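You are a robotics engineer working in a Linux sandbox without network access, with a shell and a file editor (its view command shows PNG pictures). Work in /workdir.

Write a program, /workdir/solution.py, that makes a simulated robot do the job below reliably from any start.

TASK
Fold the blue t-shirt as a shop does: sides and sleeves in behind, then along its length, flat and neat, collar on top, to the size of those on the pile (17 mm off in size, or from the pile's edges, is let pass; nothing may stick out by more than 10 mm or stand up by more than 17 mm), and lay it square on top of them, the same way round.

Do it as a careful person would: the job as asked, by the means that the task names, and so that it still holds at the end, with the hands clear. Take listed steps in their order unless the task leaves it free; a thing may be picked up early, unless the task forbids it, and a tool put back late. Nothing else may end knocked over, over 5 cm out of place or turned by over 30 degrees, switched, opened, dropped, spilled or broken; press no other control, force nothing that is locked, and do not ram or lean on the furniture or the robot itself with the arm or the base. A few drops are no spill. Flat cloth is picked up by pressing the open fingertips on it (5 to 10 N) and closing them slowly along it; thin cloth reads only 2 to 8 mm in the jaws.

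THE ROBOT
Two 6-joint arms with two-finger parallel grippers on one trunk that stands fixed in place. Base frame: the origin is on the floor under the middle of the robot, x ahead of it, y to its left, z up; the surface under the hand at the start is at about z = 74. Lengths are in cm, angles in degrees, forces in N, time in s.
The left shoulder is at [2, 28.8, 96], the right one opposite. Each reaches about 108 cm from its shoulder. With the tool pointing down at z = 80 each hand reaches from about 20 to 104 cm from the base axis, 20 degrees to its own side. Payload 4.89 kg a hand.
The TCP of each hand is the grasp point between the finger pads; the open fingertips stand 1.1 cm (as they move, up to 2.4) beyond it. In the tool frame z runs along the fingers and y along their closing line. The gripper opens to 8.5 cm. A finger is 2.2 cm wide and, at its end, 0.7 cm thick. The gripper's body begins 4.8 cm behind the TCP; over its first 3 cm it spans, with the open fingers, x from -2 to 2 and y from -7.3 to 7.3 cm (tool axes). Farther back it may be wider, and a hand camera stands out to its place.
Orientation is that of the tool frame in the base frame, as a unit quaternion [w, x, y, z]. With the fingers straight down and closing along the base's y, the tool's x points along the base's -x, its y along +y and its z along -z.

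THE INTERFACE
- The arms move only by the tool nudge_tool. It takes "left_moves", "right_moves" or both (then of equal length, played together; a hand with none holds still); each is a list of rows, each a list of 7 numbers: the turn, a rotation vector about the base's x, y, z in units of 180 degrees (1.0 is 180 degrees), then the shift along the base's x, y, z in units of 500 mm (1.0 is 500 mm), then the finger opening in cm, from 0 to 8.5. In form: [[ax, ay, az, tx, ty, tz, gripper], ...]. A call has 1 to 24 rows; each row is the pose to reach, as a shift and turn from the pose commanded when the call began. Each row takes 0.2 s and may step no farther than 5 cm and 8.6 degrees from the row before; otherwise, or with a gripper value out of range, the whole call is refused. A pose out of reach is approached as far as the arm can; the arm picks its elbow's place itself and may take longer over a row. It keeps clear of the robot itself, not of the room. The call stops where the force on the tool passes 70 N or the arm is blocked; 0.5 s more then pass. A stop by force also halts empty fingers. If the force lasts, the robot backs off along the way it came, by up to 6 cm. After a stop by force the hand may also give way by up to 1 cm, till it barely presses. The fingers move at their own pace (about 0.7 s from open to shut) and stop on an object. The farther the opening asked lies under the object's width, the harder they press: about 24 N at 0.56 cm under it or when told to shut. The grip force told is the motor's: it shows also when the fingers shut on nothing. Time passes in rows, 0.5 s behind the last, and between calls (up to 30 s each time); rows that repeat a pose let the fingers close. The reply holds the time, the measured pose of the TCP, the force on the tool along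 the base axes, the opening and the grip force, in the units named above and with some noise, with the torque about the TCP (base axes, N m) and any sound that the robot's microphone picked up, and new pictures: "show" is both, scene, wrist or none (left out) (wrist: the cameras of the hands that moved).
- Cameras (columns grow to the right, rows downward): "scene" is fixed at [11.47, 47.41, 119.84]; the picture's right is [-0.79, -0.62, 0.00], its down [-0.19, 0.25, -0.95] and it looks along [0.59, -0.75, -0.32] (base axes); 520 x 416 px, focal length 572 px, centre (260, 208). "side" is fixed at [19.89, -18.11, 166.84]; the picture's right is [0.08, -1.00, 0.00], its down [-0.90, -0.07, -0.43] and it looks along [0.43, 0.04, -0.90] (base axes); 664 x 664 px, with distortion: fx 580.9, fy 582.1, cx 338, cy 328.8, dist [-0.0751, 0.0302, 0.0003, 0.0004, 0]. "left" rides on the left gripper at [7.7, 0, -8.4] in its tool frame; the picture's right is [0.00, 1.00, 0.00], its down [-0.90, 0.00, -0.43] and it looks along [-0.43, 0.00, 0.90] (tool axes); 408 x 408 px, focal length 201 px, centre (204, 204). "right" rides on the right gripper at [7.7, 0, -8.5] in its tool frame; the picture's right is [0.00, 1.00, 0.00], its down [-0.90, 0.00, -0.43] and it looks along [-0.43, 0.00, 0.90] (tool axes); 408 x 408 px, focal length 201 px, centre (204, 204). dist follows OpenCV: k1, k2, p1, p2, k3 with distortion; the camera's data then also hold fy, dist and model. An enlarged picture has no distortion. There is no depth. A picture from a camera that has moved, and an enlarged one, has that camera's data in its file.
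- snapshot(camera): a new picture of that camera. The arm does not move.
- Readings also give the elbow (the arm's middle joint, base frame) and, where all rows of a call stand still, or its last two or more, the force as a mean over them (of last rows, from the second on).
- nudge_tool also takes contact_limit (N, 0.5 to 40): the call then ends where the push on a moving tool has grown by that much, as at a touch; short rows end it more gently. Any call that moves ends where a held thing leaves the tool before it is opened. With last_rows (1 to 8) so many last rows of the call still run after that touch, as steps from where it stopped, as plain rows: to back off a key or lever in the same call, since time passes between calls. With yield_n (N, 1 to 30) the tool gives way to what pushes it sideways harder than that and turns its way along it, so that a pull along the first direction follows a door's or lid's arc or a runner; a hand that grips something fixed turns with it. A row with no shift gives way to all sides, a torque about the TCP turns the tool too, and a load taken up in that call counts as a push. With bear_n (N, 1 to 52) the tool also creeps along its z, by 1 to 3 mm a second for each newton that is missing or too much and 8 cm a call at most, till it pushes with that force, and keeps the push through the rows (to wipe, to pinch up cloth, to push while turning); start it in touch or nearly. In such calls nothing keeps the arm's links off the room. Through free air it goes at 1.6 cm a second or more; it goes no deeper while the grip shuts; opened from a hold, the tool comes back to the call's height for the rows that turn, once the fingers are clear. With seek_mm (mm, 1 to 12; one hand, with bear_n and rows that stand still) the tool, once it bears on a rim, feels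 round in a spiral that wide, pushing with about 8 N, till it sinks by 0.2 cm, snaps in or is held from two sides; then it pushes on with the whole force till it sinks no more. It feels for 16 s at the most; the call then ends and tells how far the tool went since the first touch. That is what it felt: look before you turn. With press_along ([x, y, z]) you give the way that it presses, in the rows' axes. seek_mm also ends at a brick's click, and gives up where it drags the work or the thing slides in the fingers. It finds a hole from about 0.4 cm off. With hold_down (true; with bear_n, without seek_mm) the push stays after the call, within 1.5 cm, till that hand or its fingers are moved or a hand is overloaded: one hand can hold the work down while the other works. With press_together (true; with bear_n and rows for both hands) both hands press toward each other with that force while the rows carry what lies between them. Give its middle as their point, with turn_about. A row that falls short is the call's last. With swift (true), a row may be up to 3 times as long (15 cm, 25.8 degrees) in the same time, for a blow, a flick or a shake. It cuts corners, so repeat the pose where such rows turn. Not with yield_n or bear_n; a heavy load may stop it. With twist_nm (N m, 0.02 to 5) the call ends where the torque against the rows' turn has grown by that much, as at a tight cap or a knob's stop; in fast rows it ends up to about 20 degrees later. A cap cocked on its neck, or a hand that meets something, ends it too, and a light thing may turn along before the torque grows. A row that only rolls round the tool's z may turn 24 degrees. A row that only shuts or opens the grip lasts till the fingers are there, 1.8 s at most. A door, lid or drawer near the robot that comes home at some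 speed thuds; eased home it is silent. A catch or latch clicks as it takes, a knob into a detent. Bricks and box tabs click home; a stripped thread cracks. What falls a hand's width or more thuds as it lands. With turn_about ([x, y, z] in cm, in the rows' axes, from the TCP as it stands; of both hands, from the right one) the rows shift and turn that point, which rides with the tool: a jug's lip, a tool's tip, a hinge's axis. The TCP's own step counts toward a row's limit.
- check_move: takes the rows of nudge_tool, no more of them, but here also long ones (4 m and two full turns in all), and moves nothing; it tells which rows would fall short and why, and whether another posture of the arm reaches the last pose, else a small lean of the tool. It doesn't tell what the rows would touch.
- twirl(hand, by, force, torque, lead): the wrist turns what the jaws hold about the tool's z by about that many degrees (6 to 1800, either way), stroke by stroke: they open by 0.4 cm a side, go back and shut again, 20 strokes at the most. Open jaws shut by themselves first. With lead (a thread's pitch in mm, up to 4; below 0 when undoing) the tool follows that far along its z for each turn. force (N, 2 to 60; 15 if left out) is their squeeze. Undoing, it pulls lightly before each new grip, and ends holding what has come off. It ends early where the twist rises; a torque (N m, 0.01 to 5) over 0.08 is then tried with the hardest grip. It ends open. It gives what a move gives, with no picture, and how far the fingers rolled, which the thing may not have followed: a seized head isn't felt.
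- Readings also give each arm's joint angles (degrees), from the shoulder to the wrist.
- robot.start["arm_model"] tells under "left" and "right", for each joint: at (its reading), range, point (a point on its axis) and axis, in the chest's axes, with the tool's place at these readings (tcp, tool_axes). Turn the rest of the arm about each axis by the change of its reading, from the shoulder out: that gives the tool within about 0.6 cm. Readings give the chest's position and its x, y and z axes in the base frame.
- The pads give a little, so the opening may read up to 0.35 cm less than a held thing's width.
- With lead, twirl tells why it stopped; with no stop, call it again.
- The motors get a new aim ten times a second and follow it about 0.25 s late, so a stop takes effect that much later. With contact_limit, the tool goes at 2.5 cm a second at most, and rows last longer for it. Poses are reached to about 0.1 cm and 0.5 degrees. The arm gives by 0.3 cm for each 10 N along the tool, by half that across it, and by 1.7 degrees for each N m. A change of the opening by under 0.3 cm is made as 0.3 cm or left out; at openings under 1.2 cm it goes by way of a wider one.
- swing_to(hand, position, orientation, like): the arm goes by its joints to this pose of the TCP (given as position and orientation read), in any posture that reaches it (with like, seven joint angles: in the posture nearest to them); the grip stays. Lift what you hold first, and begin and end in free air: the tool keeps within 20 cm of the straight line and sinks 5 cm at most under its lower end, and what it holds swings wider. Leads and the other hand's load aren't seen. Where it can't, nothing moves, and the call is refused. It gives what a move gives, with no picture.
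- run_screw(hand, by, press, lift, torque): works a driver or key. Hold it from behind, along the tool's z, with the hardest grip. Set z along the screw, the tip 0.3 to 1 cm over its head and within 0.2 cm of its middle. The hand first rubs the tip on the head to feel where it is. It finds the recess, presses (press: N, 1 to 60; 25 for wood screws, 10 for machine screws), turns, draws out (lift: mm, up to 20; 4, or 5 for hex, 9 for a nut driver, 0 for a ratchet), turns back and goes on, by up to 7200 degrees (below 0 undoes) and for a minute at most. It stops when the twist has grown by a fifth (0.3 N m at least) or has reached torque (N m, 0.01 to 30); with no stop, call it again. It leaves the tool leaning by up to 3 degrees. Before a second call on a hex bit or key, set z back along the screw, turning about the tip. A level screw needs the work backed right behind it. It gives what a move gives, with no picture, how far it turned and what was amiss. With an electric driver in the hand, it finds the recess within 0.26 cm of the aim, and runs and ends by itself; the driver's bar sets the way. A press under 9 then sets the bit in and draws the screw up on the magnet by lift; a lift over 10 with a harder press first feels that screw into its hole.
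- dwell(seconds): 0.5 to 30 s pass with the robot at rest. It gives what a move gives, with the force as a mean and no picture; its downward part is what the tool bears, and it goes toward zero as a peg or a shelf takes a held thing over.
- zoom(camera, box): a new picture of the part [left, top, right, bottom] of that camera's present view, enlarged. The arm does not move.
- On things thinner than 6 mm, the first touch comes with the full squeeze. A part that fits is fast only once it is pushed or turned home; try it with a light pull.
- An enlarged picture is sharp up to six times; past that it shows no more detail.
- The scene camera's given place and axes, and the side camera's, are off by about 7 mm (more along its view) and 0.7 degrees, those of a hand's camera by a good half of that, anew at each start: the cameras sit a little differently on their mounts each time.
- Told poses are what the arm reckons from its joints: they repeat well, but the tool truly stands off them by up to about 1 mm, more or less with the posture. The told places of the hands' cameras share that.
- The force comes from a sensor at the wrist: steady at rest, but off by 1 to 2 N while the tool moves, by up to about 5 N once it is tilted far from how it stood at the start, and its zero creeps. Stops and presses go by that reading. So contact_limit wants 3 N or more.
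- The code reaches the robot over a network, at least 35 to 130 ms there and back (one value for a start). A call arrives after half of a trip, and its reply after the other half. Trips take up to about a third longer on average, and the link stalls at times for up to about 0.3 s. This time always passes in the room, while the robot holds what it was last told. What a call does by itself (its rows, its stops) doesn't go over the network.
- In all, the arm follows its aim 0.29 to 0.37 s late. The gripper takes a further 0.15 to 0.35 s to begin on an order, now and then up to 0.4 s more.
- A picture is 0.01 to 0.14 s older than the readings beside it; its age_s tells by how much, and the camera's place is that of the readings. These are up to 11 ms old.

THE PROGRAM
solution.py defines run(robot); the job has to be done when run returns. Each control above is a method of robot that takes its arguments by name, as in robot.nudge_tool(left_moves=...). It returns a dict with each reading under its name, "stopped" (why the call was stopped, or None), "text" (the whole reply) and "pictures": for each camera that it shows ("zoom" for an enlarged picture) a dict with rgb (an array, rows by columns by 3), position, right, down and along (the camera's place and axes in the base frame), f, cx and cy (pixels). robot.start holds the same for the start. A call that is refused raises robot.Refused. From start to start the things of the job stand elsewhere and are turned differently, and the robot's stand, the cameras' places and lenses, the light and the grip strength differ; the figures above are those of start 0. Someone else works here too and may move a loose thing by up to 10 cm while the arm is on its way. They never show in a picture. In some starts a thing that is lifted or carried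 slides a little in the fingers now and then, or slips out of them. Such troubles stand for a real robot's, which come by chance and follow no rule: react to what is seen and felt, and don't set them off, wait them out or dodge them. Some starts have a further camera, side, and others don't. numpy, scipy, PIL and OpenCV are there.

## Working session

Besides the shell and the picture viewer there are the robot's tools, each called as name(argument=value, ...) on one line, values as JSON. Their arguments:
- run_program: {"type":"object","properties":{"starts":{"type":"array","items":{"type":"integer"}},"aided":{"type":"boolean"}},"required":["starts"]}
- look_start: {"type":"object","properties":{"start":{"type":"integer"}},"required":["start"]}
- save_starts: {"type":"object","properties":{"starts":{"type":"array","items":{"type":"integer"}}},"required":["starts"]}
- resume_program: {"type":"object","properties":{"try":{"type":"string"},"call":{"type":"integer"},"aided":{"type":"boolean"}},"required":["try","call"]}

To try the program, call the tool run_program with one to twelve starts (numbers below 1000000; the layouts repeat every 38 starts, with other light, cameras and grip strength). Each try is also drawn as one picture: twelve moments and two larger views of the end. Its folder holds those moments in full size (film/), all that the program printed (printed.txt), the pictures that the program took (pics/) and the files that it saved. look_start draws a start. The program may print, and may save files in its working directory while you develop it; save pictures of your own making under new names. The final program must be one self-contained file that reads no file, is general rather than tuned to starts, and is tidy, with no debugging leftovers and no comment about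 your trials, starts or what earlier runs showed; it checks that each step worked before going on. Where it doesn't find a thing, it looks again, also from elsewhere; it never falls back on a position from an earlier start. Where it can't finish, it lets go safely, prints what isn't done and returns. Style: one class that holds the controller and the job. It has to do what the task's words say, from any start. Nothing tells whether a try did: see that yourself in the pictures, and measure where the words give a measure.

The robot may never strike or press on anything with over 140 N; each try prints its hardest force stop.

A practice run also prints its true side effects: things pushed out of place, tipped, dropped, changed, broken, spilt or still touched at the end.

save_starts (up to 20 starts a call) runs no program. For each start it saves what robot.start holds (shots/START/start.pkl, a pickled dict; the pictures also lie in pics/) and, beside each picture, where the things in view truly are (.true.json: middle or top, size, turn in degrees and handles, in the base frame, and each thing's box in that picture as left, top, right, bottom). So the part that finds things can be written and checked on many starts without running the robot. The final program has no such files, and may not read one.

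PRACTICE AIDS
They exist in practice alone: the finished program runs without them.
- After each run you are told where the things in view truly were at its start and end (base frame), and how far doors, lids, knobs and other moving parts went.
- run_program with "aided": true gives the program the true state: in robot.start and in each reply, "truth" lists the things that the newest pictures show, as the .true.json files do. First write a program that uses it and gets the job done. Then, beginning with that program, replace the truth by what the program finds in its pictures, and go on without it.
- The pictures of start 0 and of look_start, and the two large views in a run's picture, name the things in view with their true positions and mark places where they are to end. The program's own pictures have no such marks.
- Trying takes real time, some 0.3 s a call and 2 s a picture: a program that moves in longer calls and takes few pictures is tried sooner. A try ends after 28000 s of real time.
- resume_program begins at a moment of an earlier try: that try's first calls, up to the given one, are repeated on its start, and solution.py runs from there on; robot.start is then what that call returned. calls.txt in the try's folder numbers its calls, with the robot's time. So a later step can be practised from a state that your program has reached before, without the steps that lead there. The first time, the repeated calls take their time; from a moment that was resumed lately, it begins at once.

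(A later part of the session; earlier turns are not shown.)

run_program(starts=[419,420,426,432,433,435,437,438,441,447,449,450])

```text
start 419: the program ran to its end; ended at 221 s after 90 calls; force stops 0; side effects: none; picture: runs/037_start419/film.png
truly, at the start (base frame, cm): blue t-shirt middle [58.3, 5.5, 76.6], its own corners (two of the hem, then the upper outer ends) [[60.2, 5.4, 74.1], [55.2, 9.8, 74.1], [52.0, 12.6, 74.5], [66.8, 0.5, 74.1]], the middle of its top edge [54.7, 16.4, 74.1], 24% lying open; scrap tray middle [52.5, 44.0, 75.1], turned -94.0 degrees; extruder leaflet middle [72.9, 60.0, 87.3], turned -90.0 degrees; folded yellow t-shirt middle [45.3, -35.0, 77.1], turned -62.0 degrees; folded grey t-shirt middle [45.9, -34.6, 75.0], turned -65.0 degrees
truly, at the end (base frame, cm): blue t-shirt middle [44.2, -36.0, 79.3], its own corners (two of the hem, then the upper outer ends) [[49.8, -27.5, 78.6], [52.3, -35.2, 78.5], [47.0, -33.7, 79.2], [48.2, -37.3, 79.0]], the middle of its top edge [54.6, -30.3, 78.3], 28% lying open; folded yellow t-shirt middle [45.3, -35.0, 77.1], turned -62.0 degrees; folded grey t-shirt middle [45.9, -34.6, 75.0], turned -65.0 degrees
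The shirt lies folded on the pile.

start 420: the program ran to its end; ended at 269 s after 112 calls; force stops 0; side effects: none; picture: runs/037_start420/film.png
truly, at the start (base frame, cm): blue t-shirt middle [49.7, -1.8, 76.6], its own corners (two of the hem, then the upper outer ends) [[51.6, -1.6, 74.1], [46.1, 2.2, 74.1], [42.6, 4.5, 74.5], [58.8, -5.6, 74.1]], the middle of its top edge [44.8, 8.7, 74.1], 24% lying open; scrap tray middle [47.5, 39.0, 75.1], turned -94.0 degrees; folded yellow t-shirt middle [54.2, -45.6, 77.1], turned -88.0 degrees; folded grey t-shirt middle [55.2, -45.1, 75.0], turned -91.0 degrees; extruder leaflet middle [67.9, 55.0, 87.3], turned -90.0 degrees
truly, at the end (base frame, cm): blue t-shirt middle [53.0, -45.9, 79.3], its own corners (two of the hem, then the upper outer ends) [[60.2, -41.5, 78.4], [58.9, -47.6, 79.2], [57.5, -45.1, 80.9], [57.9, -49.0, 79.3]], the middle of its top edge [65.5, -44.6, 78.3], 29% lying open; folded yellow t-shirt middle [54.2, -45.6, 77.1], turned -88.0 degrees; folded grey t-shirt middle [55.2, -45.1, 75.0], turned -91.0 degrees
The shirt lies folded on the pile.

start 426: the program ran to its end; ended at 202 s after 89 calls; force stops 0; side effects: none; picture: runs/037_start426/film.png
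truly, at the start (base frame, cm): blue t-shirt middle [53.1, 9.3, 76.6], its own corners (two of the hem, then the upper outer ends) [[54.9, 9.0, 74.1], [50.6, 14.1, 74.1], [47.9, 17.3, 74.5], [60.8, 3.2, 74.1]], the middle of its top edge [51.1, 20.7, 74.1], 24% lying open; scrap tray middle [52.5, 44.0, 75.1], turned -94.0 degrees; folded yellow t-shirt middle [44.8, -30.7, 77.1], turned -116.0 degrees; worn drive wheel middle [35.5, 40.0, 74.8], turned -90.0 degrees; folded grey t-shirt middle [45.7, -30.3, 75.0], turned -119.0 degrees; new drive wheel middle [39.5, 47.0, 74.8], turned -90.0 degrees; extruder leaflet middle [72.9, 60.0, 87.3], turned -90.0 degrees
truly, at the end (base frame, cm): blue t-shirt middle [43.3, -30.1, 79.4], its own corners (two of the hem, then the upper outer ends) [[54.2, -30.1, 78.6], [49.6, -36.2, 79.2], [47.9, -29.9, 79.4], [43.9, -34.1, 79.0]], the middle of its top edge [53.8, -35.3, 78.3], 27% lying open; folded yellow t-shirt middle [44.8, -30.7, 77.1], turned -116.0 degrees; folded grey t-shirt middle [45.7, -30.3, 75.0], turned -119.0 degrees
The shirt lies folded on the pile.

start 432: the program ran to its end; ended at 299 s after 112 calls; force stops 0; side effects: none; picture: runs/037_start432/film.png
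truly, at the start (base frame, cm): blue t-shirt middle [59.8, -10.4, 76.6], its own corners (two of the hem, then the upper outer ends) [[61.2, -11.7, 74.1], [60.1, -5.1, 74.1], [59.4, -1.0, 74.5], [63.3, -19.7, 74.1]], the middle of its top edge [63.9, 0.3, 74.1], 24% lying open; folded yellow t-shirt middle [51.8, -51.2, 77.1], turned -111.0 degrees; worn drive wheel middle [45.5, 25.0, 74.8], turned -90.0 degrees; scrap tray middle [62.5, 29.0, 75.1], turned -94.0 degrees; folded grey t-shirt middle [52.7, -50.8, 75.0], turned -113.0 degrees; new drive wheel middle [49.5, 32.0, 74.8], turned -90.0 degrees
truly, at the end (base frame, cm): blue t-shirt middle [50.6, -50.5, 79.3], its own corners (two of the hem, then the upper outer ends) [[60.6, -49.2, 78.7], [55.7, -56.1, 79.0], [57.5, -52.9, 80.1], [52.4, -55.4, 79.1]], the middle of its top edge [62.1, -53.0, 78.3], 29% lying open; folded yellow t-shirt middle [51.8, -51.2, 77.1], turned -111.0 degrees; folded grey t-shirt middle [52.7, -50.8, 75.0], turned -113.0 degrees; worn drive wheel middle [45.5, 25.0, 74.8], turned -90.0 degrees; new drive wheel middle [49.5, 32.0, 74.8], turned -90.0 degrees; scrap tray middle [62.5, 29.0, 75.1], turned -94.0 degrees
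The shirt lies folded on the pile.

start 433: the program ran to its end; ended at 260 s after 111 calls; force stops 0; side effects: none; picture: runs/037_start433/film.png
truly, at the start (base frame, cm): blue t-shirt middle [46.3, -2.2, 76.6], its own corners (two of the hem, then the upper outer ends) [[47.7, -3.5, 74.1], [46.8, 3.2, 74.1], [46.2, 7.3, 74.5], [49.5, -11.5, 74.1]], the middle of its top edge [50.8, 8.4, 74.1], 24% lying open; extruder leaflet middle [67.9, 60.0, 87.3], turned -90.0 degrees; scrap tray middle [47.5, 44.0, 75.1], turned -94.0 degrees; folded yellow t-shirt middle [37.2, -33.1, 77.1], turned -69.0 degrees; folded grey t-shirt middle [38.0, -32.2, 75.0], turned -72.0 degrees
truly, at the end (base frame, cm): blue t-shirt middle [35.8, -33.9, 79.4], its own corners (two of the hem, then the upper outer ends) [[42.3, -26.3, 78.6], [43.5, -35.0, 79.1], [37.4, -26.4, 80.1], [40.7, -36.1, 79.8]], the middle of its top edge [47.9, -30.5, 78.3], 28% lying open; folded yellow t-shirt middle [37.2, -33.1, 77.1], turned -69.0 degrees; folded grey t-shirt middle [38.0, -32.2, 75.0], turned -72.0 degrees
The shirt lies folded on the pile.

start 435: the program ran to its end; ended at 1290 s after 515 calls; force stops 0; side effects: none; picture: runs/037_start435/film.png
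truly, at the start (base frame, cm): blue t-shirt middle [54.4, 1.4, 76.6], its own corners (two of the hem, then the upper outer ends) [[56.3, 1.5, 74.1], [50.9, 5.3, 74.1], [47.4, 7.7, 74.5], [63.5, -2.6, 74.1]], the middle of its top edge [49.7, 11.8, 74.1], 24% lying open; scrap tray middle [52.5, 39.0, 75.1], turned -94.0 degrees; folded yellow t-shirt middle [45.5, -46.0, 77.1], turned -104.0 degrees; folded grey t-shirt middle [46.4, -46.1, 75.0], turned -107.0 degrees; worn drive wheel middle [35.5, 35.0, 74.8], turned -90.0 degrees; new drive wheel middle [39.5, 42.0, 74.8], turned -90.0 degrees
truly, at the end (base frame, cm): blue t-shirt middle [43.5, -45.5, 79.4], its own corners (two of the hem, then the upper outer ends) [[52.1, -41.1, 78.3], [49.3, -51.3, 78.4], [50.2, -44.8, 78.9], [45.9, -50.3, 79.4]], the middle of its top edge [55.4, -49.1, 78.3], 31% lying open; folded yellow t-shirt middle [45.5, -46.0, 77.1], turned -104.0 degrees; folded grey t-shirt middle [46.4, -46.1, 75.0], turned -107.0 degrees
The shirt lies folded on the pile.

start 437: the program ran to its end; ended at 271 s after 111 calls; force stops 0; side effects: none; picture: runs/037_start437/film.png
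truly, at the start (base frame, cm): blue t-shirt middle [59.5, 5.4, 76.6], its own corners (two of the hem, then the upper outer ends) [[61.4, 5.4, 74.1], [56.1, 9.5, 74.1], [52.7, 12.0, 74.5], [68.4, 1.1, 74.1]], the middle of its top edge [55.1, 16.0, 74.1], 24% lying open; folded yellow t-shirt middle [44.9, -25.0, 77.1], turned -81.0 degrees; folded grey t-shirt middle [46.0, -23.9, 75.0], turned -83.0 degrees; scrap tray middle [57.5, 44.0, 75.1], turned -94.0 degrees; worn drive wheel middle [40.5, 40.0, 74.8], turned -90.0 degrees; new drive wheel middle [44.5, 47.0, 74.8], turned -90.0 degrees
truly, at the end (base frame, cm): blue t-shirt middle [43.4, -25.7, 79.4], its own corners (two of the hem, then the upper outer ends) [[51.5, -17.5, 78.4], [51.3, -27.3, 79.2], [49.5, -24.2, 80.6], [48.3, -28.5, 79.1]], the middle of its top edge [54.7, -24.3, 78.3], 28% lying open; folded yellow t-shirt middle [44.9, -25.0, 77.1], turned -81.0 degrees; folded grey t-shirt middle [46.0, -23.9, 75.0], turned -83.0 degrees
The shirt lies folded on the pile.

start 438: the program ran to its end; ended at 598 s after 234 calls; force stops 0; side effects: none; picture: runs/037_start438/film.png
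truly, at the start (base frame, cm): blue t-shirt middle [55.6, -7.6, 76.6], its own corners (two of the hem, then the upper outer ends) [[57.2, -8.7, 74.1], [55.3, -2.3, 74.1], [54.0, 1.7, 74.5], [60.2, -16.4, 74.1]], the middle of its top edge [58.4, 3.5, 74.1], 24% lying open; folded yellow t-shirt middle [47.4, -38.4, 77.1], turned -101.0 degrees; folded grey t-shirt middle [48.4, -38.6, 75.0], turned -103.0 degrees; scrap tray middle [52.5, 39.0, 75.1], turned -94.0 degrees; worn drive wheel middle [35.5, 35.0, 74.8], turned -90.0 degrees; new drive wheel middle [39.5, 42.0, 74.8], turned -90.0 degrees; extruder leaflet middle [72.9, 55.0, 87.3], turned -90.0 degrees
truly, at the end (base frame, cm): blue t-shirt middle [45.9, -38.5, 79.2], its own corners (two of the hem, then the upper outer ends) [[55.2, -34.3, 78.6], [54.0, -45.2, 78.4], [51.9, -35.1, 79.9], [48.3, -42.2, 79.3]], the middle of its top edge [58.0, -40.5, 78.3], 30% lying open; folded yellow t-shirt middle [47.4, -38.4, 77.1], turned -101.0 degrees; folded grey t-shirt middle [48.4, -38.6, 75.0], turned -103.0 degrees
The shirt lies folded on the pile.

start 441: the program ran to its end; ended at 330 s after 132 calls; force stops 0; side effects: none; picture: runs/037_start441/film.png
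truly, at the start (base frame, cm): blue t-shirt middle [75.7, -2.8, 76.6], its own corners (two of the hem, then the upper outer ends) [[77.4, -3.7, 74.1], [74.8, 2.5, 74.1], [73.1, 6.3, 74.5], [81.3, -10.9, 74.1]], the middle of its top edge [77.2, 8.6, 74.1], 24% lying open; folded yellow t-shirt middle [78.0, -35.7, 77.1], turned -112.0 degrees; folded grey t-shirt middle [78.9, -35.3, 75.0], turned -115.0 degrees; worn drive wheel middle [60.5, 40.0, 74.8], turned -90.0 degrees; new drive wheel middle [64.5, 47.0, 74.8], turned -90.0 degrees
truly, at the end (base frame, cm): blue t-shirt middle [76.7, -35.0, 79.5], its own corners (two of the hem, then the upper outer ends) [[84.6, -35.7, 78.5], [82.2, -40.1, 78.8], [83.2, -36.7, 80.2], [78.7, -41.5, 80.0]], the middle of its top edge [88.1, -37.4, 78.3], 27% lying open; folded yellow t-shirt middle [77.3, -34.8, 77.1], turned -106.0 degrees; folded grey t-shirt middle [77.8, -35.7, 75.0], turned -108.0 degrees
The shirt lies folded on the pile.

start 447: the program ran to its end; ended at 286 s after 112 calls; force stops 0; side effects: none; picture: runs/037_start447/film.png
truly, at the start (base frame, cm): blue t-shirt middle [57.2, -6.4, 76.6], its own corners (two of the hem, then the upper outer ends) [[58.7, -7.7, 74.1], [57.4, -1.1, 74.1], [56.6, 3.0, 74.5], [61.0, -15.6, 74.1]], the middle of its top edge [61.1, 4.4, 74.1], 24% lying open; folded yellow t-shirt middle [45.6, -44.4, 77.1], turned -75.0 degrees; folded grey t-shirt middle [46.6, -43.2, 75.0], turned -78.0 degrees; scrap tray middle [57.5, 34.0, 75.1], turned -94.0 degrees; worn drive wheel middle [40.5, 30.0, 74.8], turned -90.0 degrees; new drive wheel middle [44.5, 37.0, 74.8], turned -90.0 degrees
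truly, at the end (base frame, cm): blue t-shirt middle [44.5, -45.0, 79.5], its own corners (two of the hem, then the upper outer ends) [[50.8, -41.4, 78.3], [50.8, -45.3, 78.3], [50.0, -40.8, 80.4], [48.3, -48.7, 79.4]], the middle of its top edge [56.0, -41.6, 78.3], 27% lying open; folded yellow t-shirt middle [45.6, -44.4, 77.1], turned -75.0 degrees; folded grey t-shirt middle [46.6, -43.2, 75.0], turned -78.0 degrees; worn drive wheel middle [40.5, 30.0, 74.8], turned -90.0 degrees
The shirt lies folded on the pile.

start 449: the program ran to its end; ended at 268 s after 112 calls; force stops 0; side effects: none; picture: runs/037_start449/film.png
truly, at the start (base frame, cm): blue t-shirt middle [64.8, -7.1, 76.6], its own corners (two of the hem, then the upper outer ends) [[66.5, -7.7, 74.1], [63.0, -2.0, 74.1], [60.8, 1.5, 74.5], [71.5, -14.3, 74.1]], the middle of its top edge [64.5, 4.4, 74.1], 24% lying open; folded yellow t-shirt middle [64.8, -38.3, 77.1], turned -83.0 degrees; folded grey t-shirt middle [66.0, -37.4, 75.0], turned -86.0 degrees; worn drive wheel middle [45.5, 35.0, 74.8], turned -90.0 degrees; new drive wheel middle [49.5, 42.0, 74.8], turned -90.0 degrees; scrap tray middle [62.5, 39.0, 75.1], turned -94.0 degrees
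truly, at the end (base frame, cm): blue t-shirt middle [63.9, -39.2, 79.4], its own corners (two of the hem, then the upper outer ends) [[71.3, -33.9, 78.7], [71.5, -41.6, 79.0], [69.1, -36.7, 80.5], [68.0, -43.4, 80.0]], the middle of its top edge [76.0, -37.8, 78.3], 29% lying open; folded yellow t-shirt middle [64.8, -38.3, 77.1], turned -83.0 degrees; folded grey t-shirt middle [66.0, -37.4, 75.0], turned -86.0 degrees
The shirt lies folded on the pile.

start 450: the program ran to its end; ended at 446 s after 181 calls; force stops 0; side effects: none; picture: runs/037_start450/film.png
truly, at the start (base frame, cm): blue t-shirt middle [48.9, -23.3, 76.6], its own corners (two of the hem, then the upper outer ends) [[50.8, -23.7, 74.1], [46.6, -18.5, 74.1], [44.0, -15.2, 74.5], [56.5, -29.6, 74.1]], the middle of its top edge [47.3, -11.9, 74.1], 24% lying open; folded yellow t-shirt middle [46.4, -48.9, 77.1], turned -89.0 degrees; scrap tray middle [47.5, 24.0, 75.1], turned -94.0 degrees; folded grey t-shirt middle [47.4, -48.5, 75.0], turned -92.0 degrees; new drive wheel middle [34.5, 27.0, 74.8], turned -90.0 degrees; extruder leaflet middle [67.9, 40.0, 87.3], turned -90.0 degrees
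truly, at the end (base frame, cm): blue t-shirt middle [44.6, -48.7, 79.4], its own corners (two of the hem, then the upper outer ends) [[51.4, -47.4, 78.9], [51.7, -50.4, 78.7], [46.8, -46.6, 79.8], [48.1, -53.8, 79.1]], the middle of its top edge [57.0, -48.0, 78.3], 27% lying open; folded yellow t-shirt middle [46.4, -48.9, 77.1], turned -89.0 degrees; folded grey t-shirt middle [47.4, -48.5, 75.0], turned -92.0 degrees; scrap tray middle [47.5, 24.0, 75.1], turned -94.0 degrees; new drive wheel middle [34.5, 27.0, 74.8], turned -90.0 degrees
The shirt lies folded on the pile.
```

```bash
cd /workdir && cp solution.py out/solution_037.py && rm -rf out/src_037 && cp -r src out/src_037 && python dev/t38.py 037; python dev/height.py 037; cp out/a.png out/side037.png; python dev/t39.py 037; cp out/a.png out/lays037.png; python dev/judge.py 037 340 419 420 426 432 433 435 437 438 441:77.3,-34.8,-106 447 449 450
```

```text
037 433 x37 y-33 w21 pile 22.0 18.3 strip 43.2 17.0 pk 21.2 17.7 21.6 laid 22.7 18.7 pat 23.5 18.7 d 2.3 [ 0.5  0.5  0.  -0.2] 1
037 426 x45 y-31 w-26 pile 21.6 18.1 strip 43.0 17.2 pk 20.9 17.4 21.2 laid 21.8 18.0 pat 22.7 18.0 d 1.7 [ 0.4 -0.4 -0.4 -0.4] -0
037 437 x45 y-25 w9 pile 21.7 18.0 strip 43.2 16.8 pk 21.5 16.9 21.9 laid 22.2 18.6 pat 22.5 18.8 d 1.0 [ 0.5 -0.6  0.4 -0.5] 0
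037 419 x45 y-35 w28 pile 21.5 18.0 strip 43.3 16.8 pk 21.6 16.9 22.1 laid 22.6 18.5 pat 23.0 18.5 d 1.4 [ 0.5  0.  -0.3 -0. ] 2
037 435 x46 y-46 w-14 pile 22.2 18.2 strip 43.6 17.0 pk 21.8 17.4 22.4 laid 23.4 20.3 pat 23.8 20.6 d 2.0 [0.2 1.  1.4 0.5] -2
037 435 x46 y-46 w-14 pile 22.2 18.3 strip 43.1 16.6 pk 22.6 16.9 23.5 laid 23.6 20.2 pat 23.6 20.2 d 1.0 [ 0.1  0.8  2.  -0.6] -4
037 435 x46 y-46 w-14 pile 22.1 18.2 strip 43.7 17.0 pk 21.8 17.1 22.3 laid 23.8 19.6 pat 24.2 19.6 d 2.4 [ 0.4  0.9  1.4 -0.6] -4
037 435 x46 y-46 w-14 pile 22.2 18.3 strip 43.7 17.9 pk 22.3 18.0 22.6 laid 24.1 21.2 pat 24.0 21.2 d 1.7 [0.3 1.  1.3 1.1] -0
037 435 x46 y-46 w-14 pile 22.1 18.3 strip 43.1 17.4 pk 21.9 17.8 22.7 laid 23.1 20.1 pat 23.8 20.3 d 1.8 [ 1.  -0.1  0.7  1. ] -2
037 447 x46 y-44 w15 pile 21.1 17.4 strip 41.9 16.3 pk 21.0 16.4 21.1 laid 22.0 17.2 pat 22.5 17.2 d 1.5 [-0.4  0.2 -0.7 -0.9] -1
037 450 x46 y-49 w1 pile 22.0 18.0 strip 43.3 16.9 pk 22.0 16.9 22.2 laid 22.9 19.5 pat 23.2 19.8 d 1.1 [ 0.1 -0.   1.   0. ] -3
037 450 x46 y-49 w1 pile 21.9 18.0 strip 43.3 16.8 pk 21.4 17.0 21.9 laid 23.0 18.2 pat 23.2 18.1 d 1.9 [ 0.4  0.  -0.7  0. ] 1
037 438 x47 y-38 w-11 pile 21.4 17.8 strip 42.7 16.1 pk 20.9 16.2 21.2 laid 22.7 17.7 pat 23.0 17.6 d 2.1 [-0.4  1.  -0.9 -0.2] 2
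037 438 x47 y-38 w-11 pile 21.5 17.7 strip 43.1 16.9 pk 21.2 17.1 21.5 laid 22.6 19.4 pat 23.1 19.4 d 1.8 [0.6 0.4 0.1 0.5] 3
037 432 x52 y-51 w-21 pile 21.3 17.6 strip 43.3 16.5 pk 21.6 16.8 22.1 laid 22.1 18.2 pat 22.5 18.4 d 1.0 [ 0.2  0.1 -0.4  0.3] 4
037 420 x54 y-46 w2 pile 22.0 18.3 strip 43.1 17.7 pk 22.4 17.7 22.7 laid 23.0 19.0 pat 24.0 18.9 d 1.6 [ 0.5  0.8 -0.2  0.4] 2
037 449 x65 y-38 w7 pile 22.0 18.2 strip 44.0 17.1 pk 21.9 17.7 22.4 laid 22.4 18.7 pat 23.0 18.7 d 1.1 [-0.   0.1  0.6 -0.7] -2
037 441 x78 y-36 w-22 pile 21.6 17.8 strip 42.6 16.4 pk 21.4 16.6 24.6 laid 21.9 17.7 pat 22.3 17.9 d 0.9 [ 7.2 -6.9 -3.4  2.7] 5
[[0.31 0.34]
 [0.5  0.48]
 [0.91 0.64]
 [1.05 0.77]]
419 size 22.9 x 18.5 turn 1.9 | far crease,collar,right,left [ 0.5 -0.1 -0.2 -0.1] main [ 0.2 -1.5 -0.7 -0.9] cam [ 0.1 -0. ]
420 size 24.0 x 18.9 turn 1.8 | far crease,collar,right,left [ 0.5  0.9 -0.2  0.4] main [ 0.1 -0.6 -0.7 -0.3] cam [ 0.5 -0.6]
426 size 22.7 x 18.0 turn -0.5 | far crease,collar,right,left [ 0.4 -0.4 -0.3 -0.4] main [ 0.  -1.7 -1.  -1.1] cam [-0.3  0.4]
432 size 22.6 x 18.4 turn 4.3 | far crease,collar,right,left [ 0.2  0.1 -0.4  0.3] main [-0.2 -1.7 -0.9 -0.2] cam [0.1 0.4]
433 size 23.5 x 18.7 turn 1.1 | far crease,collar,right,left [ 0.4  0.3  0.  -0.2] main [ 0.1 -0.8 -0.3 -0.8] cam [ 0.1 -0.2]
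435 size 23.8 x 20.3 turn -1.8 | far crease,collar,right,left [ 1.  -0.2  0.6  1. ] main [ 0.7 -1.3 -0.2  0. ] cam [ 0.4 -0.6]
437 size 22.5 x 18.7 turn 0.3 | far crease,collar,right,left [ 0.5 -0.6  0.4 -0.5] main [ 0.3 -1.7 -0.3 -1.3] cam [-0.9 -0.3]
438 size 23.2 x 19.5 turn 2.6 | far crease,collar,right,left [0.6 0.5 0.1 0.4] main [-0.  -1.3 -0.2 -0.5] cam [-0.1 -0.2]
441 size 22.2 x 17.9 turn -0.2 | far crease,collar,right,left [-0.6  0.1 -0.2 -0.7] main [-1.  -0.8 -0.8 -1.3] cam [-0.1 -0.1]
447 size 22.5 x 17.2 turn -0.6 | far crease,collar,right,left [-0.4  0.2 -0.7 -0.9] main [-0.7 -1.1 -1.2 -1.2] cam [-0.4 -0.2]
449 size 22.9 x 18.7 turn -1.7 | far crease,collar,right,left [ 0.  -0.   0.6 -0.8] main [-0.3 -0.6 -0.2 -0.9] cam [-0.2  0.6]
450 size 23.3 x 18.1 turn 1.3 | far crease,collar,right,left [ 0.4 -0.  -0.7  0.1] main [ 0.  -1.  -1.  -0.6] cam [-0.5 -0.1]
```

View /workdir/out/a.png

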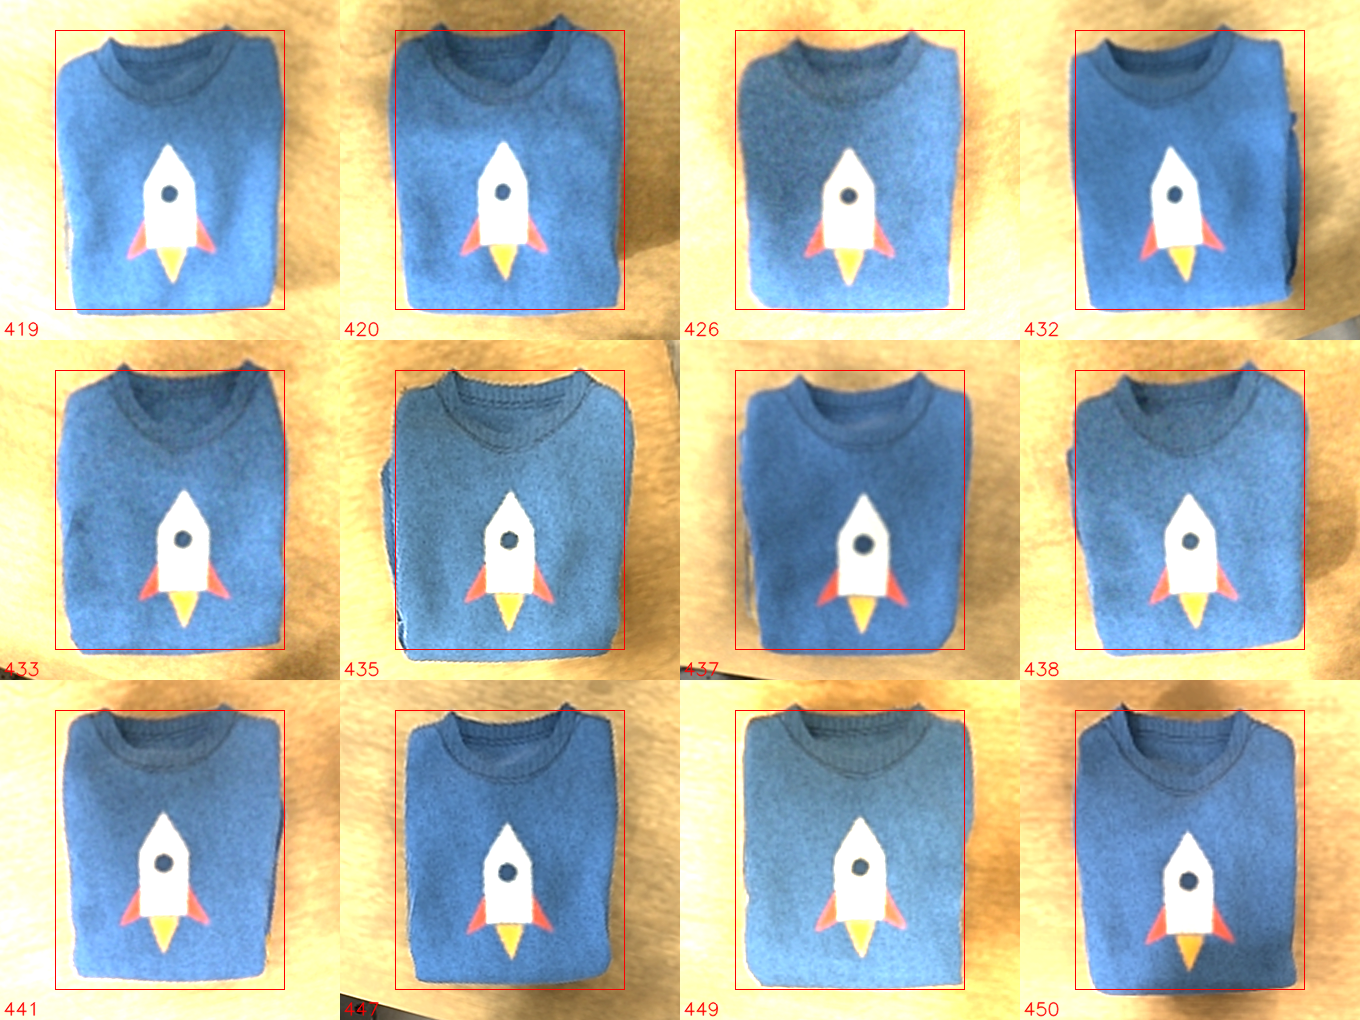

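View /workdir/out/side037.png

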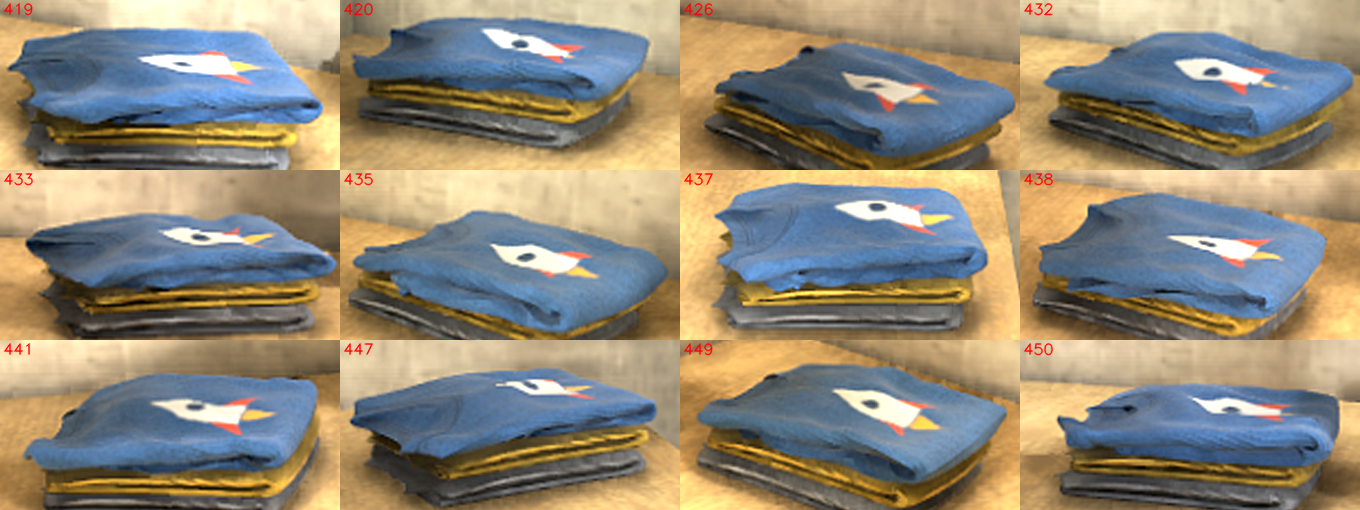

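View /workdir/out/lays037.png

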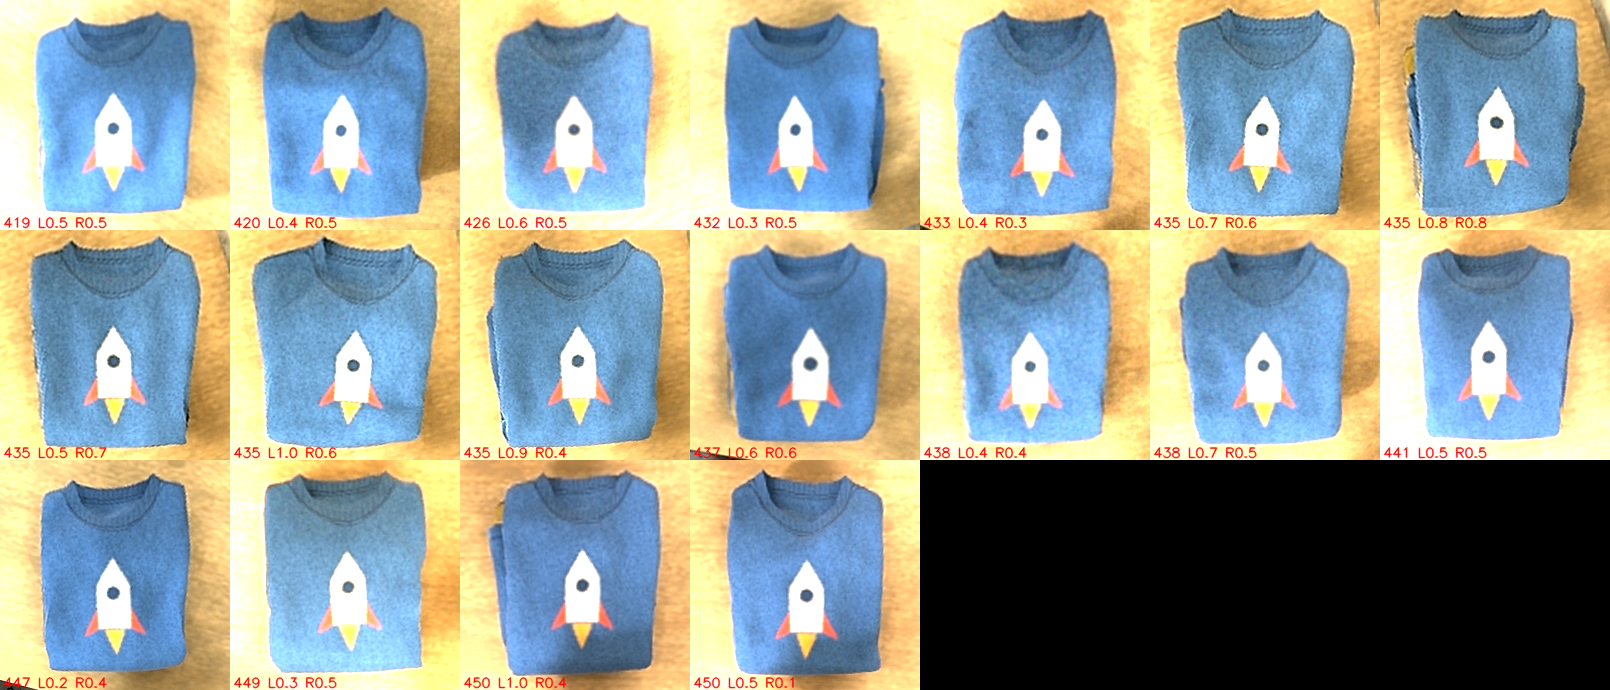

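```bash
cd /workdir && cmp solution.py runs/037_start435/solution.py && echo same; grep -nE "open\(|import |print\(|#" solution.py | cut -c1-150; grep -c "^class " solution.py; cat runs/037_*/printed.txt | sort | uniq -c; C=3 python dev/judge.py 037 560 432 435 447
```

```text
same
6:import itertools
7:import math
9:import cv2
10:import numpy as np
11:from scipy.optimize import least_squares
12:from scipy.signal import convolve2d
13:from scipy.spatial import cKDTree, distance
14:from scipy.spatial.transform import Rotation
20:# The arm.
21:FINGERTIP = 2.45        # shut fingertips beyond the TCP
22:HAND_LENGTH = 24.2      # wrist centre to TCP
23:WRIST_LINK = 10.0       # end of the forearm to the wrist centre
24:WRIST_OFFSET = 13.4     # wrist centre beside the plane of the arm
27:ARM_LENGTH = 80.9       # shoulder to the end of the forearm, elbow all but straight
28:ARM_FOLDED = 20.0       # the same with the arm drawn in as far as it can be
29:EASY_REACH = 98.0       # how far over the bench the fingers reach with a slight lean
30:ARMS_APART = 3.2        # least gap between the arms
31:ROOM = 39.0             # from this far ahead of the shoulders on, both wrists have room beside each other
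35:CLOTH_IN_JAWS = (0.1, 1.6)      # shut jaws that read between these hold cloth
37:# The flat shirt, in its own frame: u from the hem toward the collar, v from the middle line.
43:SHOULDER_GRIP = 13.5    # v of the places by which it is hung
45:# The side folds lie this far inside the pile's edges: at the sleeve, and at the hem, which spreads when it is hung.
48:PILE_EDGE = 0.9         # the pile's outline lies this far under its top
49:PILE_RIM = (1.0, 0.7)   # the pile's shaded rim, which its outline leaves out
50:COLLAR_DROOP = 0.3      # on the pile the collar's points hang low, and so lie farther out than they look
162:        self.lookouts = np.array([(33.0, -62.0), (80.0, 25.0)])     # where the right hand may go to look
163:        self.shirt = np.array([58.0, -5.0])                         # where the shirt is thought to be
164:        self.frame = None                                           # the flat shirt's origin and bearing
165:        self.front = self.back = self.left_end = None               # the free part of the bench
167:        self.pile = self.pile_top = None                            # its box and the level of its top
168:        self.picture = self.outline = self.face_up = None           # the shirt as it was last seen
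169:        self.aim = np.zeros(2)                                      # correction to the place of a lay on the pile
170:        self.camera_error = np.zeros(3)                             # of the right hand's camera, in tool axes
172:    # ------------------------------------------------------------------ arms
280:    # ------------------------------------------------------------ controller
426:    # ------------------------------------------------------------------ eyes
460:    def shows_print(self, picture, pixels):
623:        self.face_up = self.shows_print(self.picture, pixels)
625:    # ---------------------------------------------------------------- survey
704:    # ------------------------------------------------------------- spreading
813:    def lies_open(self, outline):
852:            if self.lies_open(outline):
879:    # --------------------------------------------------------------- folding
965:    # --------------------------------------------------------------- piling
1119:    # ------------------------------------------------------------------- job
1147:        print(f"Not done: {undone}." if undone else "The shirt lies folded on the pile.")
1
     12 The shirt lies folded on the pile.
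432 size 22.6 x 18.4 turn 4.3 | far crease,collar,right,left [ 0.2  0.1 -0.4  0.3] main [-0.2 -1.7 -0.9 -0.2] cam [0.1 0.4]
435 size 23.8 x 20.3 turn -1.8 | far crease,collar,right,left [ 1.  -0.2  0.6  1. ] main [ 0.7 -1.3 -0.2  0. ] cam [ 0.4 -0.6]
447 size 22.5 x 17.2 turn -0.6 | far crease,collar,right,left [-0.4  0.2 -0.7 -0.9] main [-0.7 -1.1 -1.2 -1.2] cam [-0.4 -0.2]
```

View /workdir/out/a.png

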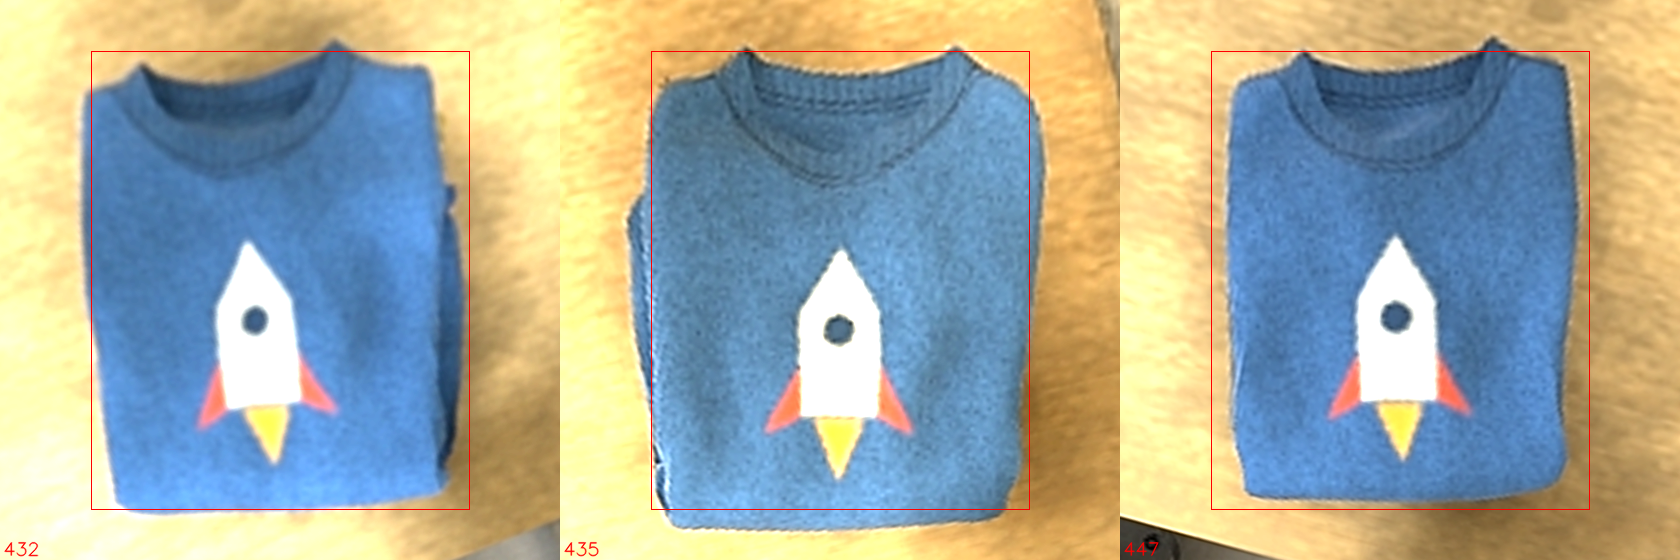

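View /workdir/runs/037_start435/film.png

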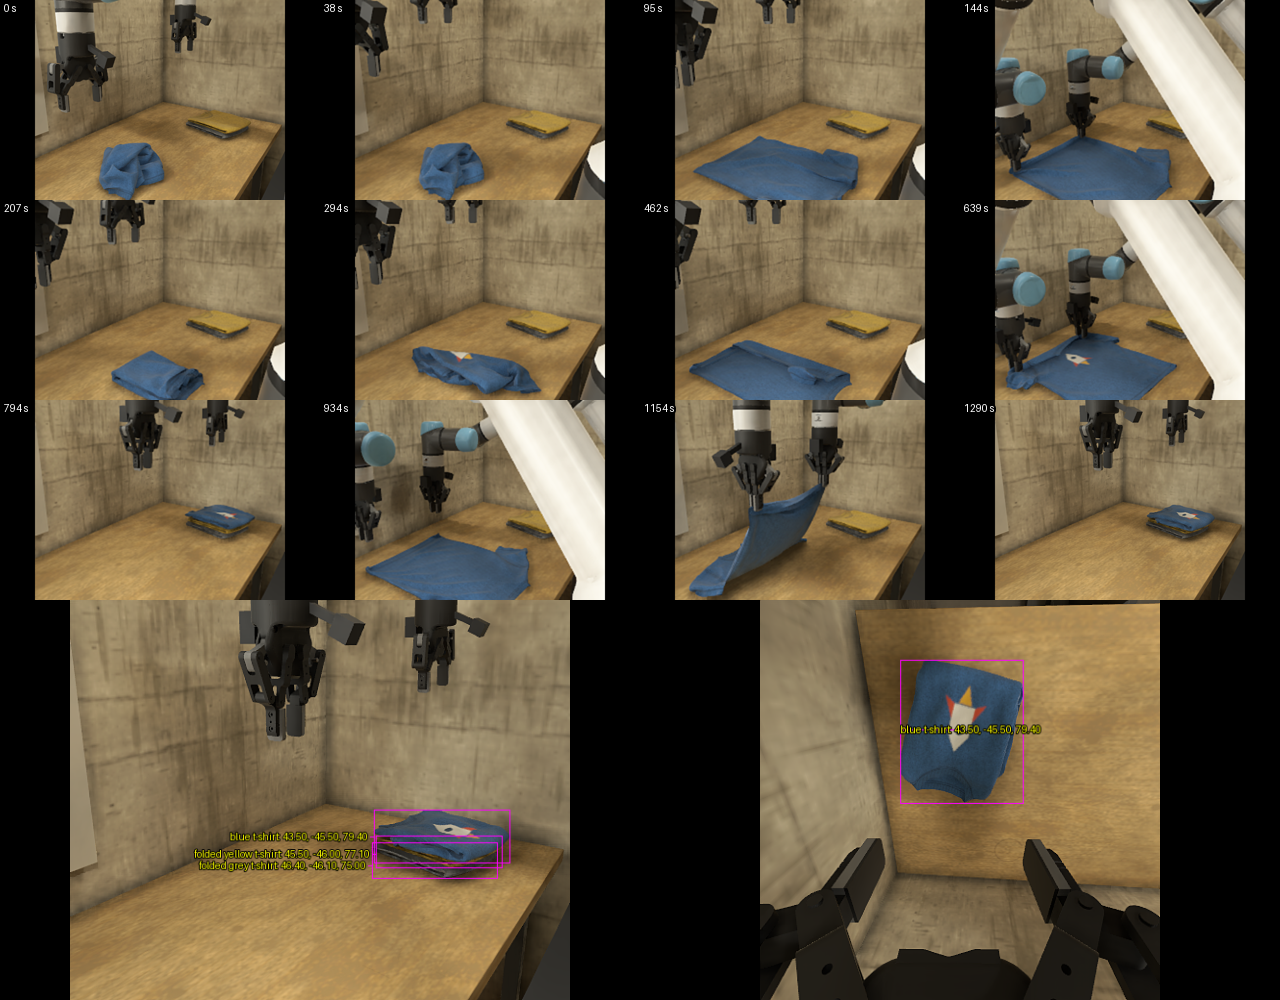

